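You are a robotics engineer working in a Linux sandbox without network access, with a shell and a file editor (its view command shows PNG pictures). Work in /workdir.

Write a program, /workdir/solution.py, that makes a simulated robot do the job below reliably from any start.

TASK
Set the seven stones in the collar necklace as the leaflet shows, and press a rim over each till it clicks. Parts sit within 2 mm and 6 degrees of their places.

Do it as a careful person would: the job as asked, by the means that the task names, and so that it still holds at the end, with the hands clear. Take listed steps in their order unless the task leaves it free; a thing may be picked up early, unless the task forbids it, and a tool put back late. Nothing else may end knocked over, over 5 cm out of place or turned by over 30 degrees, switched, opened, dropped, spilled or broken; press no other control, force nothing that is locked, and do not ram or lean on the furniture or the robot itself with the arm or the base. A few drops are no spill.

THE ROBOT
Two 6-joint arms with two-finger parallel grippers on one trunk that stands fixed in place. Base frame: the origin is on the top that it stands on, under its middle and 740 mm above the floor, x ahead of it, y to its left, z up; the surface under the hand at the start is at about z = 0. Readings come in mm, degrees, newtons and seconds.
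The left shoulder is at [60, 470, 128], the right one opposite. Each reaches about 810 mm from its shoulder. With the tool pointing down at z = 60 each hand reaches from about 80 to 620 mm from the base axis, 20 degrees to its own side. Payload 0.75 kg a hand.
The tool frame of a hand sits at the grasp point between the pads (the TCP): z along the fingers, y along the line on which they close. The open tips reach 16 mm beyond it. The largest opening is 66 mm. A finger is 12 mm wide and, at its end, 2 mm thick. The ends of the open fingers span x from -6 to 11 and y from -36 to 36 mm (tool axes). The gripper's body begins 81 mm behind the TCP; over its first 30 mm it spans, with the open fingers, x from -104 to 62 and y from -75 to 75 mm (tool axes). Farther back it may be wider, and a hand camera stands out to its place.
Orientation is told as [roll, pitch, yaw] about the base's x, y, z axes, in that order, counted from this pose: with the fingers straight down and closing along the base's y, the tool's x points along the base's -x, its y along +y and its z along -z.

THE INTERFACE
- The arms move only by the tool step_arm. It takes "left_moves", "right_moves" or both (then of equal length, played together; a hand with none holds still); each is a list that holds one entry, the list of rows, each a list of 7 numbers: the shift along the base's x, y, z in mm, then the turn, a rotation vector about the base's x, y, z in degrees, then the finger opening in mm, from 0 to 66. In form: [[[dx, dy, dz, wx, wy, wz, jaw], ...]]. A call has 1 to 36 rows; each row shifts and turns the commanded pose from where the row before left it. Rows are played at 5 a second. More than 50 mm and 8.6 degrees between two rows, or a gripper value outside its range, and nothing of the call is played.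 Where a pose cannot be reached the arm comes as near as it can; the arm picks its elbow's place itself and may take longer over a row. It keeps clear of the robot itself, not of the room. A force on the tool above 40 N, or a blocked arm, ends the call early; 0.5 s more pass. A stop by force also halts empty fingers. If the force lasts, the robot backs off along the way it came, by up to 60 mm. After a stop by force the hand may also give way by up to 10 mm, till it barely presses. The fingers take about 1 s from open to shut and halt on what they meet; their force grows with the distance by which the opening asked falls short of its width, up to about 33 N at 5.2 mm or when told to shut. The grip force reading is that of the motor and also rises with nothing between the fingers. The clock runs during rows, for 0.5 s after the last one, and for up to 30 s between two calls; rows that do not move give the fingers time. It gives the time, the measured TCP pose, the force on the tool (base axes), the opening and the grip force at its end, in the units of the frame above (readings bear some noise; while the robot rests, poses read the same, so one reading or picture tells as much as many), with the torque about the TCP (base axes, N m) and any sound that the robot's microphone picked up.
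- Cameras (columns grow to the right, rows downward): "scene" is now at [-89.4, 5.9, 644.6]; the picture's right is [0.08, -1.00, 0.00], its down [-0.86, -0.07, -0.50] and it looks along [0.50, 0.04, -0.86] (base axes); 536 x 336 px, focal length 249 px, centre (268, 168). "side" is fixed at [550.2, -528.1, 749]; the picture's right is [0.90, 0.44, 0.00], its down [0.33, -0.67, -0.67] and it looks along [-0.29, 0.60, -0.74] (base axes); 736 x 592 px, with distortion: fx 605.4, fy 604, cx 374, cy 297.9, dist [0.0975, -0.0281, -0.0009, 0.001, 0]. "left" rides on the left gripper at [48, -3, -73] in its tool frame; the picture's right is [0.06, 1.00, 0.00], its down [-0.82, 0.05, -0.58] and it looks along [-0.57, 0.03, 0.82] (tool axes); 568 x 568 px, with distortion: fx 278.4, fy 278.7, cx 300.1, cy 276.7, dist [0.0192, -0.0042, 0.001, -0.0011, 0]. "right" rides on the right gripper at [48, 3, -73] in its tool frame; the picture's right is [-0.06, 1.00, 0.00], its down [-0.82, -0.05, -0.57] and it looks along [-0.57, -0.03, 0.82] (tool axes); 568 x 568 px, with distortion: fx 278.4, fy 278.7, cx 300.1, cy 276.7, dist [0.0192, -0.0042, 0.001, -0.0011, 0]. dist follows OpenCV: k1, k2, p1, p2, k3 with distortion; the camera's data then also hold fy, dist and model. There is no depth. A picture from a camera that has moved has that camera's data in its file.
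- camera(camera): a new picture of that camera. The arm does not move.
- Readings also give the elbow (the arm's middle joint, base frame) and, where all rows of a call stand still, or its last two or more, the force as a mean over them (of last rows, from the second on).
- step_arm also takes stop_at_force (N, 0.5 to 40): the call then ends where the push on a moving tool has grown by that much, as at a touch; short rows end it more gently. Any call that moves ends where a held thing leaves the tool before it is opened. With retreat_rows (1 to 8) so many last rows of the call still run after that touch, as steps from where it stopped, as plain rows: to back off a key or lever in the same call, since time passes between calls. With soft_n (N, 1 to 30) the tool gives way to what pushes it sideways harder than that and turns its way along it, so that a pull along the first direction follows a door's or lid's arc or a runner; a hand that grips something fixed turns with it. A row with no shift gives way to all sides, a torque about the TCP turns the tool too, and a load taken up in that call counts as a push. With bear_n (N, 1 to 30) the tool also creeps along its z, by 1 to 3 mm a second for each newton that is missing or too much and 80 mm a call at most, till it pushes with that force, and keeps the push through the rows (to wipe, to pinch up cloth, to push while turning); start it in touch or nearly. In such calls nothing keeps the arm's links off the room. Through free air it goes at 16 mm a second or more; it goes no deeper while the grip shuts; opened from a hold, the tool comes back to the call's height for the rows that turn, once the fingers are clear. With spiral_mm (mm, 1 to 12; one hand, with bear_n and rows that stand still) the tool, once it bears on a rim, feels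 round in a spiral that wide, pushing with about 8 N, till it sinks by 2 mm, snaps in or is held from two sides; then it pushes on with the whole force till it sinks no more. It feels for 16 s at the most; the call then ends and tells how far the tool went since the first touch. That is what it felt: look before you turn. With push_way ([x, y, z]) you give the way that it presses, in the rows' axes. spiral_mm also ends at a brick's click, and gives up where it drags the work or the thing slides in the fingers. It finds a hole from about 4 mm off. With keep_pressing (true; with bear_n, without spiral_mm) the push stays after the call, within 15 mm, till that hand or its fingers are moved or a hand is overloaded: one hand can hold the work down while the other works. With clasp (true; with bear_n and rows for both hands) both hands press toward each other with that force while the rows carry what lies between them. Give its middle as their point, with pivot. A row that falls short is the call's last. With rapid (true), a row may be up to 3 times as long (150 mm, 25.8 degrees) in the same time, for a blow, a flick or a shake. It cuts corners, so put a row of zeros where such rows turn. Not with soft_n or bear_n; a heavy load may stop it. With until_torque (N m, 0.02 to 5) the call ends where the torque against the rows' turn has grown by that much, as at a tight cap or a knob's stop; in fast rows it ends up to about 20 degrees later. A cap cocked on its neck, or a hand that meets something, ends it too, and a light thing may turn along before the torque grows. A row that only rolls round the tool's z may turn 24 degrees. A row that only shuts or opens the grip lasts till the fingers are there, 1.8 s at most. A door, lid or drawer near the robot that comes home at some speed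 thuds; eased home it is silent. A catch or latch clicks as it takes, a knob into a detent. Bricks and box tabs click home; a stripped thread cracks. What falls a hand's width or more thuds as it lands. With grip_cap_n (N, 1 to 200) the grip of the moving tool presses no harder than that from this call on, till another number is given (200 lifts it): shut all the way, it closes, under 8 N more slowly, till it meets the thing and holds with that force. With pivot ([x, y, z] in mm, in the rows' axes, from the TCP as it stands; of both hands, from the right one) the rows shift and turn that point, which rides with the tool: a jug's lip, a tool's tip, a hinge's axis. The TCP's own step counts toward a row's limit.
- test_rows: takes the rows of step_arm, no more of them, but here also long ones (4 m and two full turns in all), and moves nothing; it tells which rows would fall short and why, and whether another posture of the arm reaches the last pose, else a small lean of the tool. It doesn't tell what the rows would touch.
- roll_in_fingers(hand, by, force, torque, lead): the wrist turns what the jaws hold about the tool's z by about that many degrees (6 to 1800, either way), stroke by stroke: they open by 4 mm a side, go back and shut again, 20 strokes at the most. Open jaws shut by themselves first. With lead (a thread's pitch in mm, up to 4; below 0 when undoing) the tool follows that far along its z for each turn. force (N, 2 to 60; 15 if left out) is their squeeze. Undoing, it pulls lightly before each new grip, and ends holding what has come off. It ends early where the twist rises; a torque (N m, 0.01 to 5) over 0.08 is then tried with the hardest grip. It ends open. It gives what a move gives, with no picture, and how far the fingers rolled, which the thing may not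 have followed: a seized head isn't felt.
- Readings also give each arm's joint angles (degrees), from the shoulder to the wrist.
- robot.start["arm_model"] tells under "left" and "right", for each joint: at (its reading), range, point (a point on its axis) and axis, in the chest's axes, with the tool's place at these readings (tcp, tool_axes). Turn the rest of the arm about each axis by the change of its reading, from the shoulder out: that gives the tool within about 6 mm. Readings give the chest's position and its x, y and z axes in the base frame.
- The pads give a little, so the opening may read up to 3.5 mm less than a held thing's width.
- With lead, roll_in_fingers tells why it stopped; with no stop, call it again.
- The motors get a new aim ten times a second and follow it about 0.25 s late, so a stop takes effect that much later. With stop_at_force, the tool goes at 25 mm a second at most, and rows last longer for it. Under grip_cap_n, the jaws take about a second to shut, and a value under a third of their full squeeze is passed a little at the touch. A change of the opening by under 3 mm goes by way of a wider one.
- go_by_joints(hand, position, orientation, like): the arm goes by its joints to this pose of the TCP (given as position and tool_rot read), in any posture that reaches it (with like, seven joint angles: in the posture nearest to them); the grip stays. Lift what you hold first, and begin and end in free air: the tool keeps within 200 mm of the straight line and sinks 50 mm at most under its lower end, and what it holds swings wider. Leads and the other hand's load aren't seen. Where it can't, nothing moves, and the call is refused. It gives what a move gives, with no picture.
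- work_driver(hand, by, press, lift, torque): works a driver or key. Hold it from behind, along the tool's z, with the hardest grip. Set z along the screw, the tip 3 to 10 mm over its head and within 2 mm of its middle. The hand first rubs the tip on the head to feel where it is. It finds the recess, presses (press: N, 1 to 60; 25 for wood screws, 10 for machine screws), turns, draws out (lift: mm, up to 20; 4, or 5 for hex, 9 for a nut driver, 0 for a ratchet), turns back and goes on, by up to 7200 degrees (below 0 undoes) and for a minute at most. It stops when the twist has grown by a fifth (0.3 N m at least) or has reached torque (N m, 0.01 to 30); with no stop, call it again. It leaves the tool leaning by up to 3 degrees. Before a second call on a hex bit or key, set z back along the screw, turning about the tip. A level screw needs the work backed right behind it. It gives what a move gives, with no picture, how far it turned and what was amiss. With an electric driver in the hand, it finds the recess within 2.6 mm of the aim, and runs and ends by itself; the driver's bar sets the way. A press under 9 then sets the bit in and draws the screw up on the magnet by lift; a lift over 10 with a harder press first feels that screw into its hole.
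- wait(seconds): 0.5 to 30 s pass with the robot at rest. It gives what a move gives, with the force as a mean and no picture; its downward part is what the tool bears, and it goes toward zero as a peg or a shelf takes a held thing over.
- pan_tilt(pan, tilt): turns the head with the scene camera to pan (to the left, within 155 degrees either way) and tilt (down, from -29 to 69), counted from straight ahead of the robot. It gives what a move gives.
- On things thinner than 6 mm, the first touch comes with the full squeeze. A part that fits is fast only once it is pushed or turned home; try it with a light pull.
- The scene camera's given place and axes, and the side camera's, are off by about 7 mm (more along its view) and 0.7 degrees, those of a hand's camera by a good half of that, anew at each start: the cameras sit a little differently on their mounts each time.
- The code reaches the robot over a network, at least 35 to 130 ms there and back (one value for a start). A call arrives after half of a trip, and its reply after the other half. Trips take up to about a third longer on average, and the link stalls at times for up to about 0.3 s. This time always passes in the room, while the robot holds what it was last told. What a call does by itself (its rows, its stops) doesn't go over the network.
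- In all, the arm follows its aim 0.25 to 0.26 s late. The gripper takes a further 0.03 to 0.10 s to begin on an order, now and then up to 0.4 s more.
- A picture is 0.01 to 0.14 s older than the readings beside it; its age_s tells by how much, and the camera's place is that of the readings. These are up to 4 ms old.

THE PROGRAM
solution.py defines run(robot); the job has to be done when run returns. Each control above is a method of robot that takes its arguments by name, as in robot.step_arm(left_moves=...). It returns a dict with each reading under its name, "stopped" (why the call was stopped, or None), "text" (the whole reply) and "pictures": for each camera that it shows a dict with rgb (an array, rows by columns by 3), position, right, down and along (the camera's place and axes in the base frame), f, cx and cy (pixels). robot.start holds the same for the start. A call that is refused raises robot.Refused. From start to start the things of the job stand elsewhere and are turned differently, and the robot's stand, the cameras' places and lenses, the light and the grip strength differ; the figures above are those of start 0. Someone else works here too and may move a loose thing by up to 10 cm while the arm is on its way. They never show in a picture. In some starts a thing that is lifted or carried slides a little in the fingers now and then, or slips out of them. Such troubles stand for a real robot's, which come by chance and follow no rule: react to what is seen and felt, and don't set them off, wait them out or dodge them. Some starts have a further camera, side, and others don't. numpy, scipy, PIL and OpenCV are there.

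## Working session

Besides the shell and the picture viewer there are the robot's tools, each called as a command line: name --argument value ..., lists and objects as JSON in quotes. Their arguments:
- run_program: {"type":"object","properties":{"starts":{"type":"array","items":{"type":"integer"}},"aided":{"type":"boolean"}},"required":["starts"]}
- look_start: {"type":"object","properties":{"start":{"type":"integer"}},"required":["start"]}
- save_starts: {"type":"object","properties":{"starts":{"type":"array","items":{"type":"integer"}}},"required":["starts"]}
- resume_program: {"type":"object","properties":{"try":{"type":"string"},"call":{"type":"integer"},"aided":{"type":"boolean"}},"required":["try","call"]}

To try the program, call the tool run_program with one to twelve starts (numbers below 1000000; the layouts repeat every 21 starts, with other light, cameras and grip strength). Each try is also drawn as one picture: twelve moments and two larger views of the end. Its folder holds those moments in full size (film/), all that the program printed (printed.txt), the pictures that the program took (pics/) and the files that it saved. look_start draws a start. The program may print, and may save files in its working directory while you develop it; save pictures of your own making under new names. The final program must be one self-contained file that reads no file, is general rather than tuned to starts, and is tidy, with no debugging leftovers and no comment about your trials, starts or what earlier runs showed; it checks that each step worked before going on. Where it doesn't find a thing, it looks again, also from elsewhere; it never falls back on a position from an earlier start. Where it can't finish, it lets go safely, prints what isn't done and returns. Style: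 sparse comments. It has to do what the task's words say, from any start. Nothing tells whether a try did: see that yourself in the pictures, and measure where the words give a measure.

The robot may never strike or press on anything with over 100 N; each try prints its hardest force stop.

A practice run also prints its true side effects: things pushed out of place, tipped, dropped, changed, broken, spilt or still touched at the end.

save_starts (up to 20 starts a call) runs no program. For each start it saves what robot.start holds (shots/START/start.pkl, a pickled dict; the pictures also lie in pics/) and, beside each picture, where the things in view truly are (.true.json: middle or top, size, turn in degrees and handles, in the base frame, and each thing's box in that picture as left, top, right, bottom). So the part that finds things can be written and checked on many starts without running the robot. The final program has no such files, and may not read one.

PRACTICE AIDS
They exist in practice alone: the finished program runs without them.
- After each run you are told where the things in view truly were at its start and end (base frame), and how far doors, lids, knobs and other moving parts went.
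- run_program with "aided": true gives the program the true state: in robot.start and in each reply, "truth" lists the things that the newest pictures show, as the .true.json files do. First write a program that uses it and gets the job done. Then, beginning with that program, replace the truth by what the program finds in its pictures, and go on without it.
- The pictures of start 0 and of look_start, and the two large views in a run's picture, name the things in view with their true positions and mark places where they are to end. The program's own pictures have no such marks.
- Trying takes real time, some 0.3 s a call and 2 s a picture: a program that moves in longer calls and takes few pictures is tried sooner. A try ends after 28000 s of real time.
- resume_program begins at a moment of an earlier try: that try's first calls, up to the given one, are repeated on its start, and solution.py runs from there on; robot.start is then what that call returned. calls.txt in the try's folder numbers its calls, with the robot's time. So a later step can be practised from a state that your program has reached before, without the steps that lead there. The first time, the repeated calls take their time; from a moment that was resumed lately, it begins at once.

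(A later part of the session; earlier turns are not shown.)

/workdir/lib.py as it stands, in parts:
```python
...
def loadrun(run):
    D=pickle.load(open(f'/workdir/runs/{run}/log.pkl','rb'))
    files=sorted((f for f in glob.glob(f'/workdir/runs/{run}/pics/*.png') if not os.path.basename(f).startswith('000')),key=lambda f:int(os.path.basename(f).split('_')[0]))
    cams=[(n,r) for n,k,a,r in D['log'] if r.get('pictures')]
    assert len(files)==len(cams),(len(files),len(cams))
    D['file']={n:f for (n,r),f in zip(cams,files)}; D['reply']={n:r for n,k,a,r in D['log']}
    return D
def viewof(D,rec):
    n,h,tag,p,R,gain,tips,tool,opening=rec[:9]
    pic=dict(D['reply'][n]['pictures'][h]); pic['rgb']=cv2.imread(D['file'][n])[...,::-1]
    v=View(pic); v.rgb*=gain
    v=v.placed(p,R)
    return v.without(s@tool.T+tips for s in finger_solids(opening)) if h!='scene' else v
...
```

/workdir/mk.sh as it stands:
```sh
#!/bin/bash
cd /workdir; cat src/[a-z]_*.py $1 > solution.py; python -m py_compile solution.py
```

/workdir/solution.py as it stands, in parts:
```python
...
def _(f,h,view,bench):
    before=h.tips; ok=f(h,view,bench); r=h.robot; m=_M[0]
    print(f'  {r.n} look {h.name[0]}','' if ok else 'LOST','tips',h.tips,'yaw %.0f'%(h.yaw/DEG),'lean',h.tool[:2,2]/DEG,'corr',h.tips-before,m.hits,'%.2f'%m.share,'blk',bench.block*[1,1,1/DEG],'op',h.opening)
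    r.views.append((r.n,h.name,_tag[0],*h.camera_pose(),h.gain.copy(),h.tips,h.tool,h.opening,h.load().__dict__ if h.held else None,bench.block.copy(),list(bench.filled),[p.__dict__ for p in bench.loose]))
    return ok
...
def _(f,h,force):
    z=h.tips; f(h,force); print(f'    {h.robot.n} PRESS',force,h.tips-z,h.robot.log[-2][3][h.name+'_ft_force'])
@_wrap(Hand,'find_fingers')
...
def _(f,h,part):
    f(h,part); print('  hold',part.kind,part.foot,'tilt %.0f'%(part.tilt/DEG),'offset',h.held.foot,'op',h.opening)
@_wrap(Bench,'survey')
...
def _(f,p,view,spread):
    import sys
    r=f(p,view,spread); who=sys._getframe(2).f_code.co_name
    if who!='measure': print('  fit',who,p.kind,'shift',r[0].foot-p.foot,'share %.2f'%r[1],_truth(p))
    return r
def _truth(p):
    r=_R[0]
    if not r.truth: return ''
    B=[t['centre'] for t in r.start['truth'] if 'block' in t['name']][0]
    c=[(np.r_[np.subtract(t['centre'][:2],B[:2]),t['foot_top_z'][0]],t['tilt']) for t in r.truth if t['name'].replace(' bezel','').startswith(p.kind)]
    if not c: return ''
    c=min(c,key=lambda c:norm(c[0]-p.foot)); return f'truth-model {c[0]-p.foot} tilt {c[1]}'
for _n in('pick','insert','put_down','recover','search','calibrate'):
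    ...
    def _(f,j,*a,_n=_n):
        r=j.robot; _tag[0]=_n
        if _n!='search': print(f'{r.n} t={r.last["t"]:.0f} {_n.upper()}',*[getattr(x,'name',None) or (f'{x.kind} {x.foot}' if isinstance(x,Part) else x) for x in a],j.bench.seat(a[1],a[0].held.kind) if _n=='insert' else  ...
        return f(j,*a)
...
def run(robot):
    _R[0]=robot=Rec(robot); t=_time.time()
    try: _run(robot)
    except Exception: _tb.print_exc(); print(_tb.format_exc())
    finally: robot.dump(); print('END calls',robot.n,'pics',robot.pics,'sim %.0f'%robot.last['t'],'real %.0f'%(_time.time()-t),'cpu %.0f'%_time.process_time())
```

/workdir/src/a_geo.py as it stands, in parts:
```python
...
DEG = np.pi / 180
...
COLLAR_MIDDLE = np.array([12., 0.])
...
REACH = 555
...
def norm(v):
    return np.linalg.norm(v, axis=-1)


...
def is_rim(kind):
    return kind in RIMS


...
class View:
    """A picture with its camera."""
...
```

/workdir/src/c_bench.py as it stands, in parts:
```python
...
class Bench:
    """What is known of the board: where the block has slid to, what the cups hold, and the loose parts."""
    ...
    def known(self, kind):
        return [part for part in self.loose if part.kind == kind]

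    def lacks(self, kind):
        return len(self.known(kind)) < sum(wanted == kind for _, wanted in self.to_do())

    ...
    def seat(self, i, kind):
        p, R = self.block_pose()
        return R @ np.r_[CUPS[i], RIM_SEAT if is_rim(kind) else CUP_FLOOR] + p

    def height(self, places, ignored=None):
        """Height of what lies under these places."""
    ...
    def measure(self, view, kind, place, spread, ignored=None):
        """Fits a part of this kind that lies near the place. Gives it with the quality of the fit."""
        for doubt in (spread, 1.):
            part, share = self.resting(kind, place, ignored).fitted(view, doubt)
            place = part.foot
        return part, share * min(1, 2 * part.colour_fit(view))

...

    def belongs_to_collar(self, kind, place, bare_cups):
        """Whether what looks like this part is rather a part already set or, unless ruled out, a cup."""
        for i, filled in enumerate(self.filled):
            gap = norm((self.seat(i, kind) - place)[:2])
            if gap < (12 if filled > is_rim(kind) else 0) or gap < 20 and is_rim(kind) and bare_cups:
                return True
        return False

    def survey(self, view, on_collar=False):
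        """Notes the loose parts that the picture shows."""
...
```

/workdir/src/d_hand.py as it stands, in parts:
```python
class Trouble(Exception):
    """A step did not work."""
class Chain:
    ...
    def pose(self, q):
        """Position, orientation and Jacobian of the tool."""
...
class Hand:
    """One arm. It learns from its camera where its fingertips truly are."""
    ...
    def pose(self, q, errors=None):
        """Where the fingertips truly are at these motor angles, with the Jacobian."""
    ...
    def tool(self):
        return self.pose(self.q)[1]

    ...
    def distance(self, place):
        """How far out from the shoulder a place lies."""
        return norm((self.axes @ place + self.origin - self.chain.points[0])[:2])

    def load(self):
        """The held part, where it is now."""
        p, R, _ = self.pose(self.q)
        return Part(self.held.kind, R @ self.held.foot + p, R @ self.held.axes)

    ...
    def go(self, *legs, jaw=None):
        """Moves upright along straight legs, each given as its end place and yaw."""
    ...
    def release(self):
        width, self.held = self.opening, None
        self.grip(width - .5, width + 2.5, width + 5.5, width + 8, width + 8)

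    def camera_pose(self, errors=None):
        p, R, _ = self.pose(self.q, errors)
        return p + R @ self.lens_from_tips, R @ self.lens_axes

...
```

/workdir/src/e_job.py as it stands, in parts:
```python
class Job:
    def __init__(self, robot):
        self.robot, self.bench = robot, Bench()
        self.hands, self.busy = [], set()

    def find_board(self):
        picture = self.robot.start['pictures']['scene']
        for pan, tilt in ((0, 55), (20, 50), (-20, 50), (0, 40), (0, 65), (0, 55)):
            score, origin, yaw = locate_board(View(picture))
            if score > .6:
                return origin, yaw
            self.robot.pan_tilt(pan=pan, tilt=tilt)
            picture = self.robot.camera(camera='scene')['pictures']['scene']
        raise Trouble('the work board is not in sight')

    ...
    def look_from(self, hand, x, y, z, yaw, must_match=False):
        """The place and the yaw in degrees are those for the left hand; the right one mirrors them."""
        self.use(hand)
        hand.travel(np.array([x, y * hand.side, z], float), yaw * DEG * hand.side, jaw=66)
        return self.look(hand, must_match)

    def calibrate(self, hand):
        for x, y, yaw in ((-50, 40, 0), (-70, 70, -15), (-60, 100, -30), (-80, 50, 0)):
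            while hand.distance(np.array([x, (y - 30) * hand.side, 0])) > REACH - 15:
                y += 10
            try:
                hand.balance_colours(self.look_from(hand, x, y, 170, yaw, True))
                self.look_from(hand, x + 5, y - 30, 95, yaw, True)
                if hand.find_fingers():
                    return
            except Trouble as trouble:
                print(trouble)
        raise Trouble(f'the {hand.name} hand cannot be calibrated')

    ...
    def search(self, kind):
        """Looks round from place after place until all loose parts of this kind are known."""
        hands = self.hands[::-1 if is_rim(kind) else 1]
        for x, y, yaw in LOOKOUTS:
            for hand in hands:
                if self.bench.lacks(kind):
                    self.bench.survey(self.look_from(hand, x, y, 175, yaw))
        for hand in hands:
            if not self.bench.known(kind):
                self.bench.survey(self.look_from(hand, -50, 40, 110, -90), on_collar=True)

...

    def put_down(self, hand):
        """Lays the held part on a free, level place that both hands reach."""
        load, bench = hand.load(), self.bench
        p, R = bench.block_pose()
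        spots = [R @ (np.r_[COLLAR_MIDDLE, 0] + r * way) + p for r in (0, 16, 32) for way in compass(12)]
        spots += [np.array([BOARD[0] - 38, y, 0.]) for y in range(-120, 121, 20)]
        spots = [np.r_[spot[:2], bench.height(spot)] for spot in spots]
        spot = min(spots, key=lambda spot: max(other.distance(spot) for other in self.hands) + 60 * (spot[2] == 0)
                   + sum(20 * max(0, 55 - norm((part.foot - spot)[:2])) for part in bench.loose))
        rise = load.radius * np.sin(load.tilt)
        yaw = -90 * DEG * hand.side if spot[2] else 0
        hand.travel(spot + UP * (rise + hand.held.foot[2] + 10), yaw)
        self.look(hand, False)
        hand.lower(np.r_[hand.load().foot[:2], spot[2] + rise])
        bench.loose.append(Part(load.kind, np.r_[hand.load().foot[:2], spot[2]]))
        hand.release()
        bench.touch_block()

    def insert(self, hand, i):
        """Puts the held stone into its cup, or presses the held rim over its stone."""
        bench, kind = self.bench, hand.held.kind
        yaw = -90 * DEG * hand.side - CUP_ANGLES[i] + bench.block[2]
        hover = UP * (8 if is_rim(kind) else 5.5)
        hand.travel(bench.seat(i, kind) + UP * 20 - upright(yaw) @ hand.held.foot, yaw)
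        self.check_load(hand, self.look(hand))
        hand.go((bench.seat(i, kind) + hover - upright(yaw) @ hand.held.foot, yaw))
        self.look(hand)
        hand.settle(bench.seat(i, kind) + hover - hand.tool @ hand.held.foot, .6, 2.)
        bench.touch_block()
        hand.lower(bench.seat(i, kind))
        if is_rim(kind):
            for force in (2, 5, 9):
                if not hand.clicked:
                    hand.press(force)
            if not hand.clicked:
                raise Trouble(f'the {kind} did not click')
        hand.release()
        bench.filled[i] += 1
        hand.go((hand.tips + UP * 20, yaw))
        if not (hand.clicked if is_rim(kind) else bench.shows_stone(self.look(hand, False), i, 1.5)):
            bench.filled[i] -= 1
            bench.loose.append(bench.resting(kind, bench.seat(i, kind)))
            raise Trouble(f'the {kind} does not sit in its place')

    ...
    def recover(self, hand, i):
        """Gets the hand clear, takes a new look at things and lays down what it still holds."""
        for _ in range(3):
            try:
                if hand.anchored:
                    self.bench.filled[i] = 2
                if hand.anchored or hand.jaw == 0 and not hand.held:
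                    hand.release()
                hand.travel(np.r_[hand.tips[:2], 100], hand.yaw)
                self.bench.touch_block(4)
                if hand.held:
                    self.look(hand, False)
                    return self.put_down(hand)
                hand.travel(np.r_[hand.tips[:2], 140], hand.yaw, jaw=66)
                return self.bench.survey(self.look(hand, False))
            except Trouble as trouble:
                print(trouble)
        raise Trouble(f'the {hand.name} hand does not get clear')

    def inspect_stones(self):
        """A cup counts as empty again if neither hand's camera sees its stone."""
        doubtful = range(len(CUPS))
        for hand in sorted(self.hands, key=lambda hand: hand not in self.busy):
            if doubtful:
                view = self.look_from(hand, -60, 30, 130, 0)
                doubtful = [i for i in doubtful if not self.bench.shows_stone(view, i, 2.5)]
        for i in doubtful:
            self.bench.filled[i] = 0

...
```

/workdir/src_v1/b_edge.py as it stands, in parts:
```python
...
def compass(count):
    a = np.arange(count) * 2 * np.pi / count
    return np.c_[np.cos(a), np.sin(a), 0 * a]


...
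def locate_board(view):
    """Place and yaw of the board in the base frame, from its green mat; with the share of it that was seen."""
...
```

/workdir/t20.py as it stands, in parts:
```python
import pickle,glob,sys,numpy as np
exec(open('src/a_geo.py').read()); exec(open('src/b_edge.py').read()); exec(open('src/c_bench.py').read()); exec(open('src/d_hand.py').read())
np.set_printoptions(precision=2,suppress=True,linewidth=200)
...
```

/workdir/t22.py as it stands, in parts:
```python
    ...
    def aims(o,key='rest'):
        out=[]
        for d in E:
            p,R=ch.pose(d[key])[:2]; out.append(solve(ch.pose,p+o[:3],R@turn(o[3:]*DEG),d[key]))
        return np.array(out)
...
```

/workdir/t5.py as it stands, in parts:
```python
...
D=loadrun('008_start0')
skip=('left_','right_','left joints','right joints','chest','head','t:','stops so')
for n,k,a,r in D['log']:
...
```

```bash
cd /workdir && python - <<'E'
from lib import *
L=pickle.load(open('runs/012_start4/log.pkl','rb'))
for n,k,a,r in L['log']:
    if r.get('stopped'):
        print(n,k,len(list(a.values())[0][0])); print(r['text'][:1500]); 
        for m in (n-2,n-1,n,n+1):
            rr=L['log'][m-1][3]; print(m,L['log'][m-1][1],rr.get('t'),rr.get('right_position'),rr.get('left_position'))
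print([t for t in L['log'][20][3].get('truth',[])][:2] or [ (n,r['truth'][:3]) for n,k,a,r in L['log'] if r.get('truth')][0])
E
grep -n -B12 -A25 "left the tool" runs/012_start4/printed.txt | cut -c1-220 | head -70
```

```text
218 step_arm 17
t: 433.4
left_position: [260.0, 258.8, 193.7]
left_tool_rot: [-4.8, -0.2, 2.3]
left_ft_force: [-0.9, -0.1, -0.1]
left_moment: [0.05, 0.02, 0.01]
left_opening: 66.0
left_grip_force: 0.0
left_joint angles: [44.3, -14.8, 0.0, 112.6, 3.3, 78.7, 46.0]
left_elbow: [46.1, 482.9, 433.3]
right_position: [329.0, 11.3, 77.1]
right_tool_rot: [-0.4, 2.0, 84.1]
right_ft_force: [-10.6, -19.9, -4.1]
right_moment: [0.25, -0.22, 0.08]
right_opening: 0.0
right_grip_force: 26.1
right_joint angles: [61.2, 46.2, 0.0, 46.8, -1.2, 88.7, -22.9]
right_elbow: [184.1, -244.1, 293.0]
right joints allow a turn about the tool's z of: [190.0, -150.0]
chest position: [-0.1, -0.1, 127.9]
chest axes: [[1.0, 0.0, 0.0], [0.0, 1.0, 0.0], [0.0, 0.0, 1.0]]
head pan, tilt: [-0.2, 48.6]
stopped in row 9 (right hand): the held thing left the tool; the commanded pose is now the measured one
216 step_arm 430.8 [293.1, 43.8, 79.6] [260.0, 258.8, 193.7]
217 camera None None None
218 step_arm 433.4 [329.0, 11.3, 77.1] [260.0, 258.8, 193.7]
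219 step_arm 435.1 [328.1, 12.8, 78.3] [260.0, 258.8, 193.7]
[{'name': 'turquoise cabochon', 'centre': [488.0, 200.0, 14.0], 'size': [30.0, 30.0, 12.0], 'yaw': -33.0, 'tilt': 0, 'foot_top_z': [8.0, 20.0]}, {'name': 'carnelian cabochon', 'centre': [390.0, 248.0, 22.0], 'size': [25.0, 25.0, 12.0], 'yaw': 127.0, 'tilt': 0, 'foot_top_z': [16.0, 28.0]}]
253-  fit seated medium rim shift [-0.43  0.64  0.  ] share 0.47 truth-model [0.04 0.27 0.7 ] tilt 0
254-210 t=415 PICK right small rim [ -35.42 -137.37   16.2 ] 
255-    211 move r d=106.2 miss [-0.76 -1.38 -0.62] F [-2.5, -3.7, -2.8] 
256-  212 look r  tips [ -35.96 -138.54   42.71] yaw 75 lean [-0.03 -0.43] corr [-0.16  0.1  -0.01] 305 0.67 blk [-0.1   0.09  0.06] op 35.0
257-    213 move r d=22.6 miss [0.77 0.53 0.4 ] F [6.5, 8.6, 1.1] 
258-    214 move r d=1.7 miss [-0.84 -0.24 -0.19] F [-2.9, -2.4, -2.5] 
259-  hold small rim [ -35.08 -136.96   16.2 ] tilt 0 offset [0.08 0.54 3.  ] op 24.8
260-215 t=426 INSERT right 1 [-47.36  62.43  37.3 ]
261-    216 move r d=203.7 miss [0.92 1.78 7.05] F [-9.6, -21.7, -4.8] 
262-  217 look r  tips [-46.46  63.75  65.51] yaw 43 lean [0.34 0.54] corr [-0.04 -0.09  0.03] 221 0.91 blk [-0.1   0.19  0.06] op 24.8
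263-  fit check_load small rim shift [-1.13 -0.99  0.  ] share 0.70 truth-model [ 0.5   0.27 -3.51] tilt 1
264-217 t=431 PUT_DOWN right 
265:   TEXT 218 stopped in row 9 (right hand): the held thing left the tool; the commanded pose is now the measured one
266:the right arm was stopped: stopped in row 9 (right hand): the held thing left the tool; the commanded pose is now the measured one
267-218 t=433 RECOVER right small rim 
268-  release at None tips [-8.3  29.73 62.82]
269-    220 move r d=66.0 miss [ 0.03  2.94 14.62] F [-5.8, -11.9, -3.6] 
270-  221 look r  tips [ -9.23  34.91 144.76] yaw 83 lean [0.98 1.58] corr [-0.06  0.2   0.1 ] 337 0.75 blk [-0.04  0.2   0.06] op 65.6
271-  survey [('small ', -9, 35, 32, 0), ('small ', -36, -229, 16, 0), ('small ', -35, -275, 16, 0), ('small ', -35, -183, 16, 0)]
272-221 t=438 PICK left small rim [-9.21 35.46 32.5 ] 
273-    222 move r d=327.0 miss [-1.88 -0.24  2.44] F [4.3, 2.9, 3.0] 
274-    223 move l d=283.2 miss [-1.51  2.13 -4.25] F [-4.8, 9.5, -4.8] 
275-  224 look l  tips [-10.75  37.52  55.14] yaw -90 lean [-0.14  0.42] corr [ 0.03 -0.44 -0.22] 212 0.63 blk [-0.04  0.23  0.05] op 35.0
276-    225 move l d=18.8 miss [-0.44 -0.7  -3.34] F [8.8, -16.1, 1.1] 
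277-    226 move l d=2.5 miss [-0.57  0.22  0.21] F [6.2, -11.9, 1.3] 
278-  hold small rim [-9.45 35.87 32.5 ] tilt 0 offset [-0.    0.34  3.18] op 24.8
279-227 t=455 INSERT left 1 [-47.3   62.57  37.3 ]
280-    228 move l d=51.4 miss [0.73 1.3  0.09] F [-0.1, 1.0, -2.8] 
281-  229 look l  tips [-46.62  63.39  57.96] yaw -136 lean [-0.13 -0.09] corr [ 0.07  0.03 -0.18] 75 0.60 blk [-0.02  0.2   0.01] op 24.8
282-  fit check_load small rim shift [-0.01 -0.21  0.  ] share 0.54 truth-model [-0.38 -0.38  0.22] tilt 0
283-    230 move l d=10.5 miss [-0.04 -0.67 -0.3 ] F [-4.2, 6.8, -3.8] 
284-  231 look l  tips [-47.2   61.53  46.85] yaw -136 lean [-0.01  0.15] corr [ 0.06 -0.09 -0.26] 76 0.58 blk [ 0.    0.15 -0.02] op 24.8
285-    232 move l d=1.2 miss [ 0.27 -0.16  0.16] F [7.2, -12.2, 2.0] 
286-    233 move l d=7.7 miss [-0.26  0.48  1.62] F [-4.7, 7.8, -2.4] contact
287-   TEXT 234 heard: snap
288-    235 PRESS 2 [ 0.43 -0.11 -0.92] [-0.1, 1.2, 5.0]
289-  release at [-47.05  62.99  37.51] tips [-46.98  63.    40.69]
290-    237 move l d=20.0 miss [ 0.01 -1.2  -1.66] F [1.2, -3.5, -1.6] 
291-  238 look l  tips [-47.01  62.24  59.47] yaw -137 lean [-0.05  0.13] corr [-0.29  0.11  0.15] 90 0.64 blk [ 0.11  0.33 -0.1 ] op 33.3
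```

```bash
cd /workdir && python - <<'E'
p='src/e_job.py'; s=open(p).read()
s=s.replace("""        hand.release()
        bench.filled[i] += 1
        hand.go(""","""        bench.filled[i] += 1
        hand.release()
        hand.go(""")
s=s.replace("self.bench.filled[i] = 2","self.bench.filled[i] += 1")
s=s.replace("""            if not self.bench.known(kind):
                self.bench.survey(self.look_from(hand, -50""","""            if self.bench.lacks(kind):
                self.bench.survey(self.look_from(hand, -50""")
open(p,'w').write(s)
E
cat > src/z_dev.py <<'E'


import pickle as _pk, time as _time, traceback as _tb, builtins as _bi, sys as _sys
np.set_printoptions(precision=2,suppress=True,linewidth=200)
DROP=0
_out=open('dev.txt','w',buffering=1)
def dbg(*a): _bi.print(*a,file=_out)
def print(*a): dbg('PRINT',*a); _bi.print(*a)
class Rec:
    def __init__(s,robot):
        s.r=robot; s.start=robot.start; s.Refused=robot.Refused; s.n=0; s.log=[]; s.truth=robot.start.get('truth'); s.last=robot.start; s.views=[]; s.lessons=[]; s.pics=0
        s.rng=np.random.default_rng(int(abs(sum(robot.start['left_position']))*1000))
    def __getattr__(s,k):
        f=getattr(s.r,k)
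        def g(**a):
            s.n+=1; r=f(**a); s.pics+=k=='camera'
            if r.get('truth'): s.truth=r['truth']
            if 't' in r: s.last=r
            rr=dict(r); rr['pictures']={c:{x:y for x,y in p.items() if x!='rgb'} for c,p in (r.get('pictures') or {}).items()}
            s.log.append((s.n,k,a,rr))
            if k=='step_arm':
                for line in r.get('text','').splitlines():
                    if not line.startswith(('left_','right_','left joints','right joints','chest','head ','t:','stops so')): dbg('   TEXT',s.n,line[:250])
            return r
        return g
    def dump(s,**extra): _pk.dump(dict(log=s.log,views=s.views,lessons=s.lessons,start={k:v for k,v in s.start.items() if k!='pictures'},**extra),open('log.pkl','wb'))
def _wrap(cls,name):
    def deco(g):
        f=getattr(cls,name); setattr(cls,name,lambda self,*a,**k:g(f,self,*a,**k))
    return deco
_M=[None]; _tag=['']; _R=[None]; _J=[None]
@_wrap(Match,'__init__')
def _(f,s,*a,**k):
    f(s,*a,**k)
    if len(s.shift)==9: _M[0]=s
@_wrap(Hand,'locate')
def _(f,h,view,bench):
    before=h.tips; ok=f(h,view,bench); r=h.robot; m=_M[0]
    dbg(f'  {r.n} look {h.name[0]}','' if ok else 'LOST','tips',h.tips,'yaw %.0f'%(h.yaw/DEG),'lean',h.tool[:2,2]/DEG,'corr',h.tips-before,m.hits,'%.2f'%m.share,'blk',bench.block*[1,1,1/DEG],'op',h.opening)
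    r.views.append((r.n,h.name,_tag[0],*h.camera_pose(),h.gain.copy(),h.tips,h.tool,h.opening,h.load().__dict__ if h.held else None,bench.block.copy(),list(bench.filled),[p.__dict__ for p in bench.loose]))
    return ok
@_wrap(Hand,'follow')
def _(f,h,path,jaw=None,learn=True):
    goal=h.pose(path[-1])[0]; d=norm(goal-h.tips); q0=h.q.copy(); n=h.robot.n; f(h,path,jaw,learn); r=h.robot
    if r.n==n: return
    dbg(f'    {r.n} move {h.name[0]} {_sys._getframe(2).f_code.co_name} d={d:.1f} miss',h.tips-goal,'F',r.last[h.name+'_ft_force'],'reach %.0f'%h.distance(goal),'' if learn else 'contact')
    r.lessons.append((r.n,h.name,q0,path[-1],h.q.copy(),learn))
@_wrap(Hand,'play')
def _(f,h,aims,jaws=None):
    r=h.robot
    if DROP and h.held and jaws is None and not h.clicked:
        hit=np.flatnonzero(r.rng.random(len(aims))<DROP)
        if len(hit) and h.load().foot[2]>_J[0].bench.height(h.load().foot)+1:
            k=hit[0]; aims=list(aims[:k+3]); aims+=[aims[-1]]*9; jaws=[0]*k+[h.opening+5]*3; jaws+=[0]*(len(aims)-len(jaws))
            held,h.held=h.held,None; f(h,aims,jaws)
            dbg(f'{r.n} INJECTED DROP {held.kind} tips',h.tips,'op',h.opening)
            if h.opening>2*held.radius-5: h.held=held; raise Trouble('injected: caught again')
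            raise Trouble('injected drop')
    return f(h,aims,jaws)
@_wrap(Hand,'press')
def _(f,h,force):
    z=h.tips; f(h,force); dbg(f'    {h.robot.n} PRESS',force,h.tips-z,h.robot.log[-2][3][h.name+'_ft_force'])
@_wrap(Hand,'find_fingers')
def _(f,h):
    ok=f(h); dbg('  fingers',ok,h.lens_from_tips-h.lens+h.TIPS,'gain',h.gain); return ok
@_wrap(Hand,'release')
def _(f,h):
    dbg('  release at',h.load().foot if h.held else None,'tips',h.tips); f(h)
@_wrap(Hand,'hold')
def _(f,h,part):
    f(h,part); dbg('  hold',part.kind,part.foot,'tilt %.0f'%(part.tilt/DEG),'offset',h.held.foot,'op',h.opening,_truth(part))
def _work(t):
    B=[t for t in _R[0].start['truth'] if 'block' in t['name']][0]
    return np.r_[np.subtract(t['centre'][:2],B['centre'][:2]),t['foot_top_z'][0]]
@_wrap(Bench,'survey')
def _(f,b,view,*a,**k):
    f(b,view,*a,**k); dbg('  survey',k,[(p.kind[:6],*p.foot.round().astype(int).tolist(),int(p.tilt/DEG)) for p in b.loose])
    r=_R[0]
    if r.truth:
        T=[(t['name'][:6],_work(t),t['tilt']) for t in r.truth if 'cabo' in t['name'] or 'rim' in t['name']]
        dbg('  truth unknown',[(n,*p.round().astype(int).tolist(),a) for n,p,a in T if a>3 or all(norm((p-q.foot)[:2])>4 for q in b.loose) and all(norm((p-b.seat(i,'lapis'))[:2])>3 or b.filled[i]<=(n in('small ','medium','large ')) for i in range(7))])
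@_wrap(Part,'fitted')
def _(f,p,view,spread):
    r=f(p,view,spread); who=_sys._getframe(2).f_code.co_name
    if who!='measure': dbg('  fit',who,_tag[0],p.kind,'shift',r[0].foot-p.foot,'share %.2f'%r[1],_truth(p))
    return r
def _truth(p):
    r=_R[0]
    if not r.truth: return ''
    c=[(_work(t),t['tilt']) for t in r.truth if t['name'].replace(' bezel','').startswith(p.kind)]
    if not c: return ''
    c=min(c,key=lambda c:norm(c[0]-p.foot)); return f'truth-model {c[0]-p.foot} tilt {c[1]}'
for _n in('pick','insert','put_down','recover','search','calibrate','inspect_stones'):
    @_wrap(Job,_n)
    def _(f,j,*a,_n=_n):
        r=j.robot; _tag[0]=_n; _J[0]=j
        if _n!='search': dbg(f'{r.n} t={r.last["t"]:.0f} {_n.upper()}',*[getattr(x,'name',None) or (f'{x.kind} {x.foot}' if isinstance(x,Part) else x) for x in a],j.bench.seat(a[1],a[0].held.kind) if _n=='insert' else '')
        return f(j,*a)
_run=run
def run(robot):
    _R[0]=robot=Rec(robot); t=_time.time()
    try: _run(robot)
    except Exception: print(_tb.format_exc())
    finally: robot.dump(); print('END calls',robot.n,'pics',robot.pics,'sim %.0f'%robot.last['t'],'real %.0f'%(_time.time()-t),'cpu %.0f'%_time.process_time())
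E
./mk.sh && python - <<'E'
import os; os.chdir('/workdir')
from lib import *
import json
# offline: reach figures for every saved layout and the new survey on logged views
for s in range(20):
    st=pickle.load(open(f'shots/{s}/start.pkl','rb'))
    sc,o,yaw=locate_board(View(st['pictures']['scene']))
    H=[Hand(type('R',(),{'start':st})(),n,o,yaw) for n in('left','right')]
    b=Bench()
    spots=[np.r_[COLLAR_MIDDLE,0]+r*w for r in(0,16,32) for w in compass(12)]
    print(s,'%.2f'%sc,o[:2],'%.0f'%(yaw/DEG),'cups L',[int(H[0].distance(b.seat(i,'lapis'))) for i in range(7)],'R',[int(H[1].distance(b.seat(i,'lapis'))) for i in range(7)],'relay',int(min(max(h.distance(p) for h in H) for p in spots)),int(min(max(h.distance(np.array([-143,y,0])) for h in H) for y in range(-120,121,20))))
D=loadrun('012_start4')
t=time.time()
for rec in D['views']:
    if rec[6][2]>120:
        b=Bench(); b.block=rec[10]; b.filled=rec[11]; t=time.time(); b.survey(viewof(D,rec)); print(rec[0],rec[1],'%.1fs'%(time.time()-t),[(p.kind[:6],*p.foot.round().astype(int).tolist()) for p in b.loose])
E
```

```text
0 1.04 [292. -14.] 2 cups L [455, 460, 478, 510, 548, 578, 601] R [573, 548, 517, 480, 450, 434, 431] relay 518 480
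1 1.08 [296. -14.] 2 cups L [457, 462, 480, 512, 549, 579, 603] R [574, 549, 518, 482, 451, 436, 434] relay 520 481
2 1.07 [328. -26.] 2 cups L [483, 487, 503, 534, 571, 602, 626] R [576, 550, 518, 482, 453, 440, 440] relay 539 495
3 1.15 [288.  90.] -2 cups L [365, 365, 378, 408, 444, 476, 501] R [672, 649, 619, 582, 549, 529, 522] relay 577 483
4 1.17 [332. -26.] 0 cups L [486, 488, 503, 534, 570, 601, 626] R [579, 554, 522, 486, 456, 442, 442] relay 542 493
5 1.12 [296.  46.] 0 cups L [406, 408, 423, 454, 490, 521, 546] R [631, 608, 577, 540, 508, 491, 486] relay 540 484
6 1.06 [336.  30.] 2 cups L [440, 441, 456, 485, 522, 553, 579] R [630, 605, 573, 537, 507, 493, 492] relay 545 494
7 1.11 [340. -18.] -2 cups L [484, 484, 498, 527, 564, 595, 621] R [591, 566, 535, 498, 468, 454, 452] relay 540 495
8 1.13 [280.  30.] 2 cups L [411, 415, 433, 465, 502, 533, 556] R [610, 586, 556, 518, 487, 469, 465] relay 519 482
9 1.12 [340. -14.] 2 cups L [479, 482, 497, 527, 564, 595, 620] R [592, 566, 534, 498, 469, 456, 457] relay 540 491
10 1.11 [280.  82.] -2 cups L [367, 368, 382, 412, 449, 480, 505] R [662, 639, 610, 572, 539, 519, 512] relay 566 481
11 1.08 [344. -14.] -2 cups L [482, 483, 496, 525, 562, 593, 619] R [596, 571, 540, 503, 474, 459, 458] relay 543 500
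12 1.12 [288.  30.] -2 cups L [416, 418, 433, 464, 501, 532, 556] R [615, 592, 562, 525, 492, 474, 468] relay 522 483
13 1.11 [348.  30.] 0 cups L [448, 447, 460, 489, 525, 557, 582] R [636, 611, 580, 543, 514, 499, 498] relay 551 501
14 1.21 [276. -26.] -2 cups L [460, 464, 482, 514, 551, 581, 605] R [558, 535, 505, 467, 435, 417, 412] relay 517 477
15 1.10 [304.  90.] -2 cups L [374, 373, 386, 414, 450, 482, 508] R [677, 654, 624, 586, 554, 535, 529] relay 583 486
16 1.16 [292. -30.] 2 cups L [470, 475, 493, 526, 563, 593, 616] R [558, 533, 502, 465, 435, 420, 418] relay 524 484
17 1.16 [276.  38.] 2 cups L [402, 406, 424, 456, 493, 524, 547] R [616, 593, 562, 525, 493, 475, 471] relay 525 481
18 1.08 [280.  22.] -2 cups L [419, 422, 438, 469, 506, 537, 561] R [605, 582, 552, 514, 482, 463, 457] relay 518 481
19 1.18 [340. -22.] -2 cups L [487, 488, 502, 531, 568, 599, 624] R [587, 562, 531, 494, 465, 450, 449] relay 544 491
3 right 2.3s [('moonst', -35, 138, 16), ('small ', -35, -183, 16), ('small ', -35, -137, 16), ('medium', 55, -144, 16), ('small ', -35, -229, 16), ('moonst', -73, 34, 40), ('small ', -37, -270, 16)]
11 right 2.0s [('small ', -35, -275, 16), ('small ', -35, -137, 16), ('small ', -35, -183, 16), ('medium', 55, -268, 16), ('large ', 55, -206, 16), ('small ', -35, -229, 16)]
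13 left 1.0s [('carnel', 56, 145, 16), ('moonst', -35, 137, 16), ('moonst', -35, 229, 16), ('lapis', -35, 183, 16), ('carnel', 56, 268, 16), ('small ', -35, -137, 16), ('moonst', -70, -35, 40)]
21 left 1.1s [('lapis', -35, 275, 16), ('carnel', 56, 268, 16), ('moonst', -35, 229, 16), ('turquo', 153, 220, 8), ('lapis', -35, 183, 16), ('moonst', -35, 137, 16)]
55 left 1.3s [('moonst', -35, 229, 16), ('moonst', -35, 137, 16), ('carnel', 56, 144, 16), ('lapis', -35, 183, 16), ('lapis', -35, 275, 16)]
192 right 1.7s [('small ', -36, -229, 16), ('small ', -35, -275, 16), ('small ', -35, -183, 16), ('medium', 55, -144, 16), ('small ', -35, -137, 16)]
221 right 1.7s [('small ', -9, 35, 32)]
```

```bash
cd /workdir && python - <<'E'
p='src/c_bench.py'; s=open(p).read()
i=s.index("    def belongs_to_collar")
s=s[:i]+'''    def near_cup(self, kind, place, taken_only):
        """Whether a place is at one of the cups, whose glints and set parts look like loose parts."""
        return any(norm((self.seat(i, kind) - place)[:2]) < (12 * (filled > is_rim(kind)) if taken_only else 20)
                   for i, filled in enumerate(self.filled))

    def survey(self, view, on_collar=False):
        """Notes the loose parts that the picture shows."""
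        known, self.loose = self.loose, []
        fits = [self.measure(view, kind, place, 3.) for kind, place in self.spots(view)
                if not self.near_cup(kind, place, on_collar)]
        found = [part for part, quality in sorted(fits, key=lambda fit: -fit[1])
                 if quality > .45 and not self.near_cup(part.kind, part.foot, on_collar)]
        for part in found + known:
            if all(norm(part.foot[:2] - other.foot[:2]) > 14 for other in self.loose):
                self.loose.append(part)


'''
open(p,'w').write(s)
p='src/e_job.py'; s=open(p).read()
s=s.replace("""            while hand.distance(np.array([x, (y - 30) * hand.side, 0])) > REACH - 15:
                y += 10
""","""            y += max(0, hand.distance(np.array([x, (y - 30) * hand.side, 0])) - REACH + 15)
""")
open(p,'w').write(s)
E
./mk.sh
```

```text
(no output)
```

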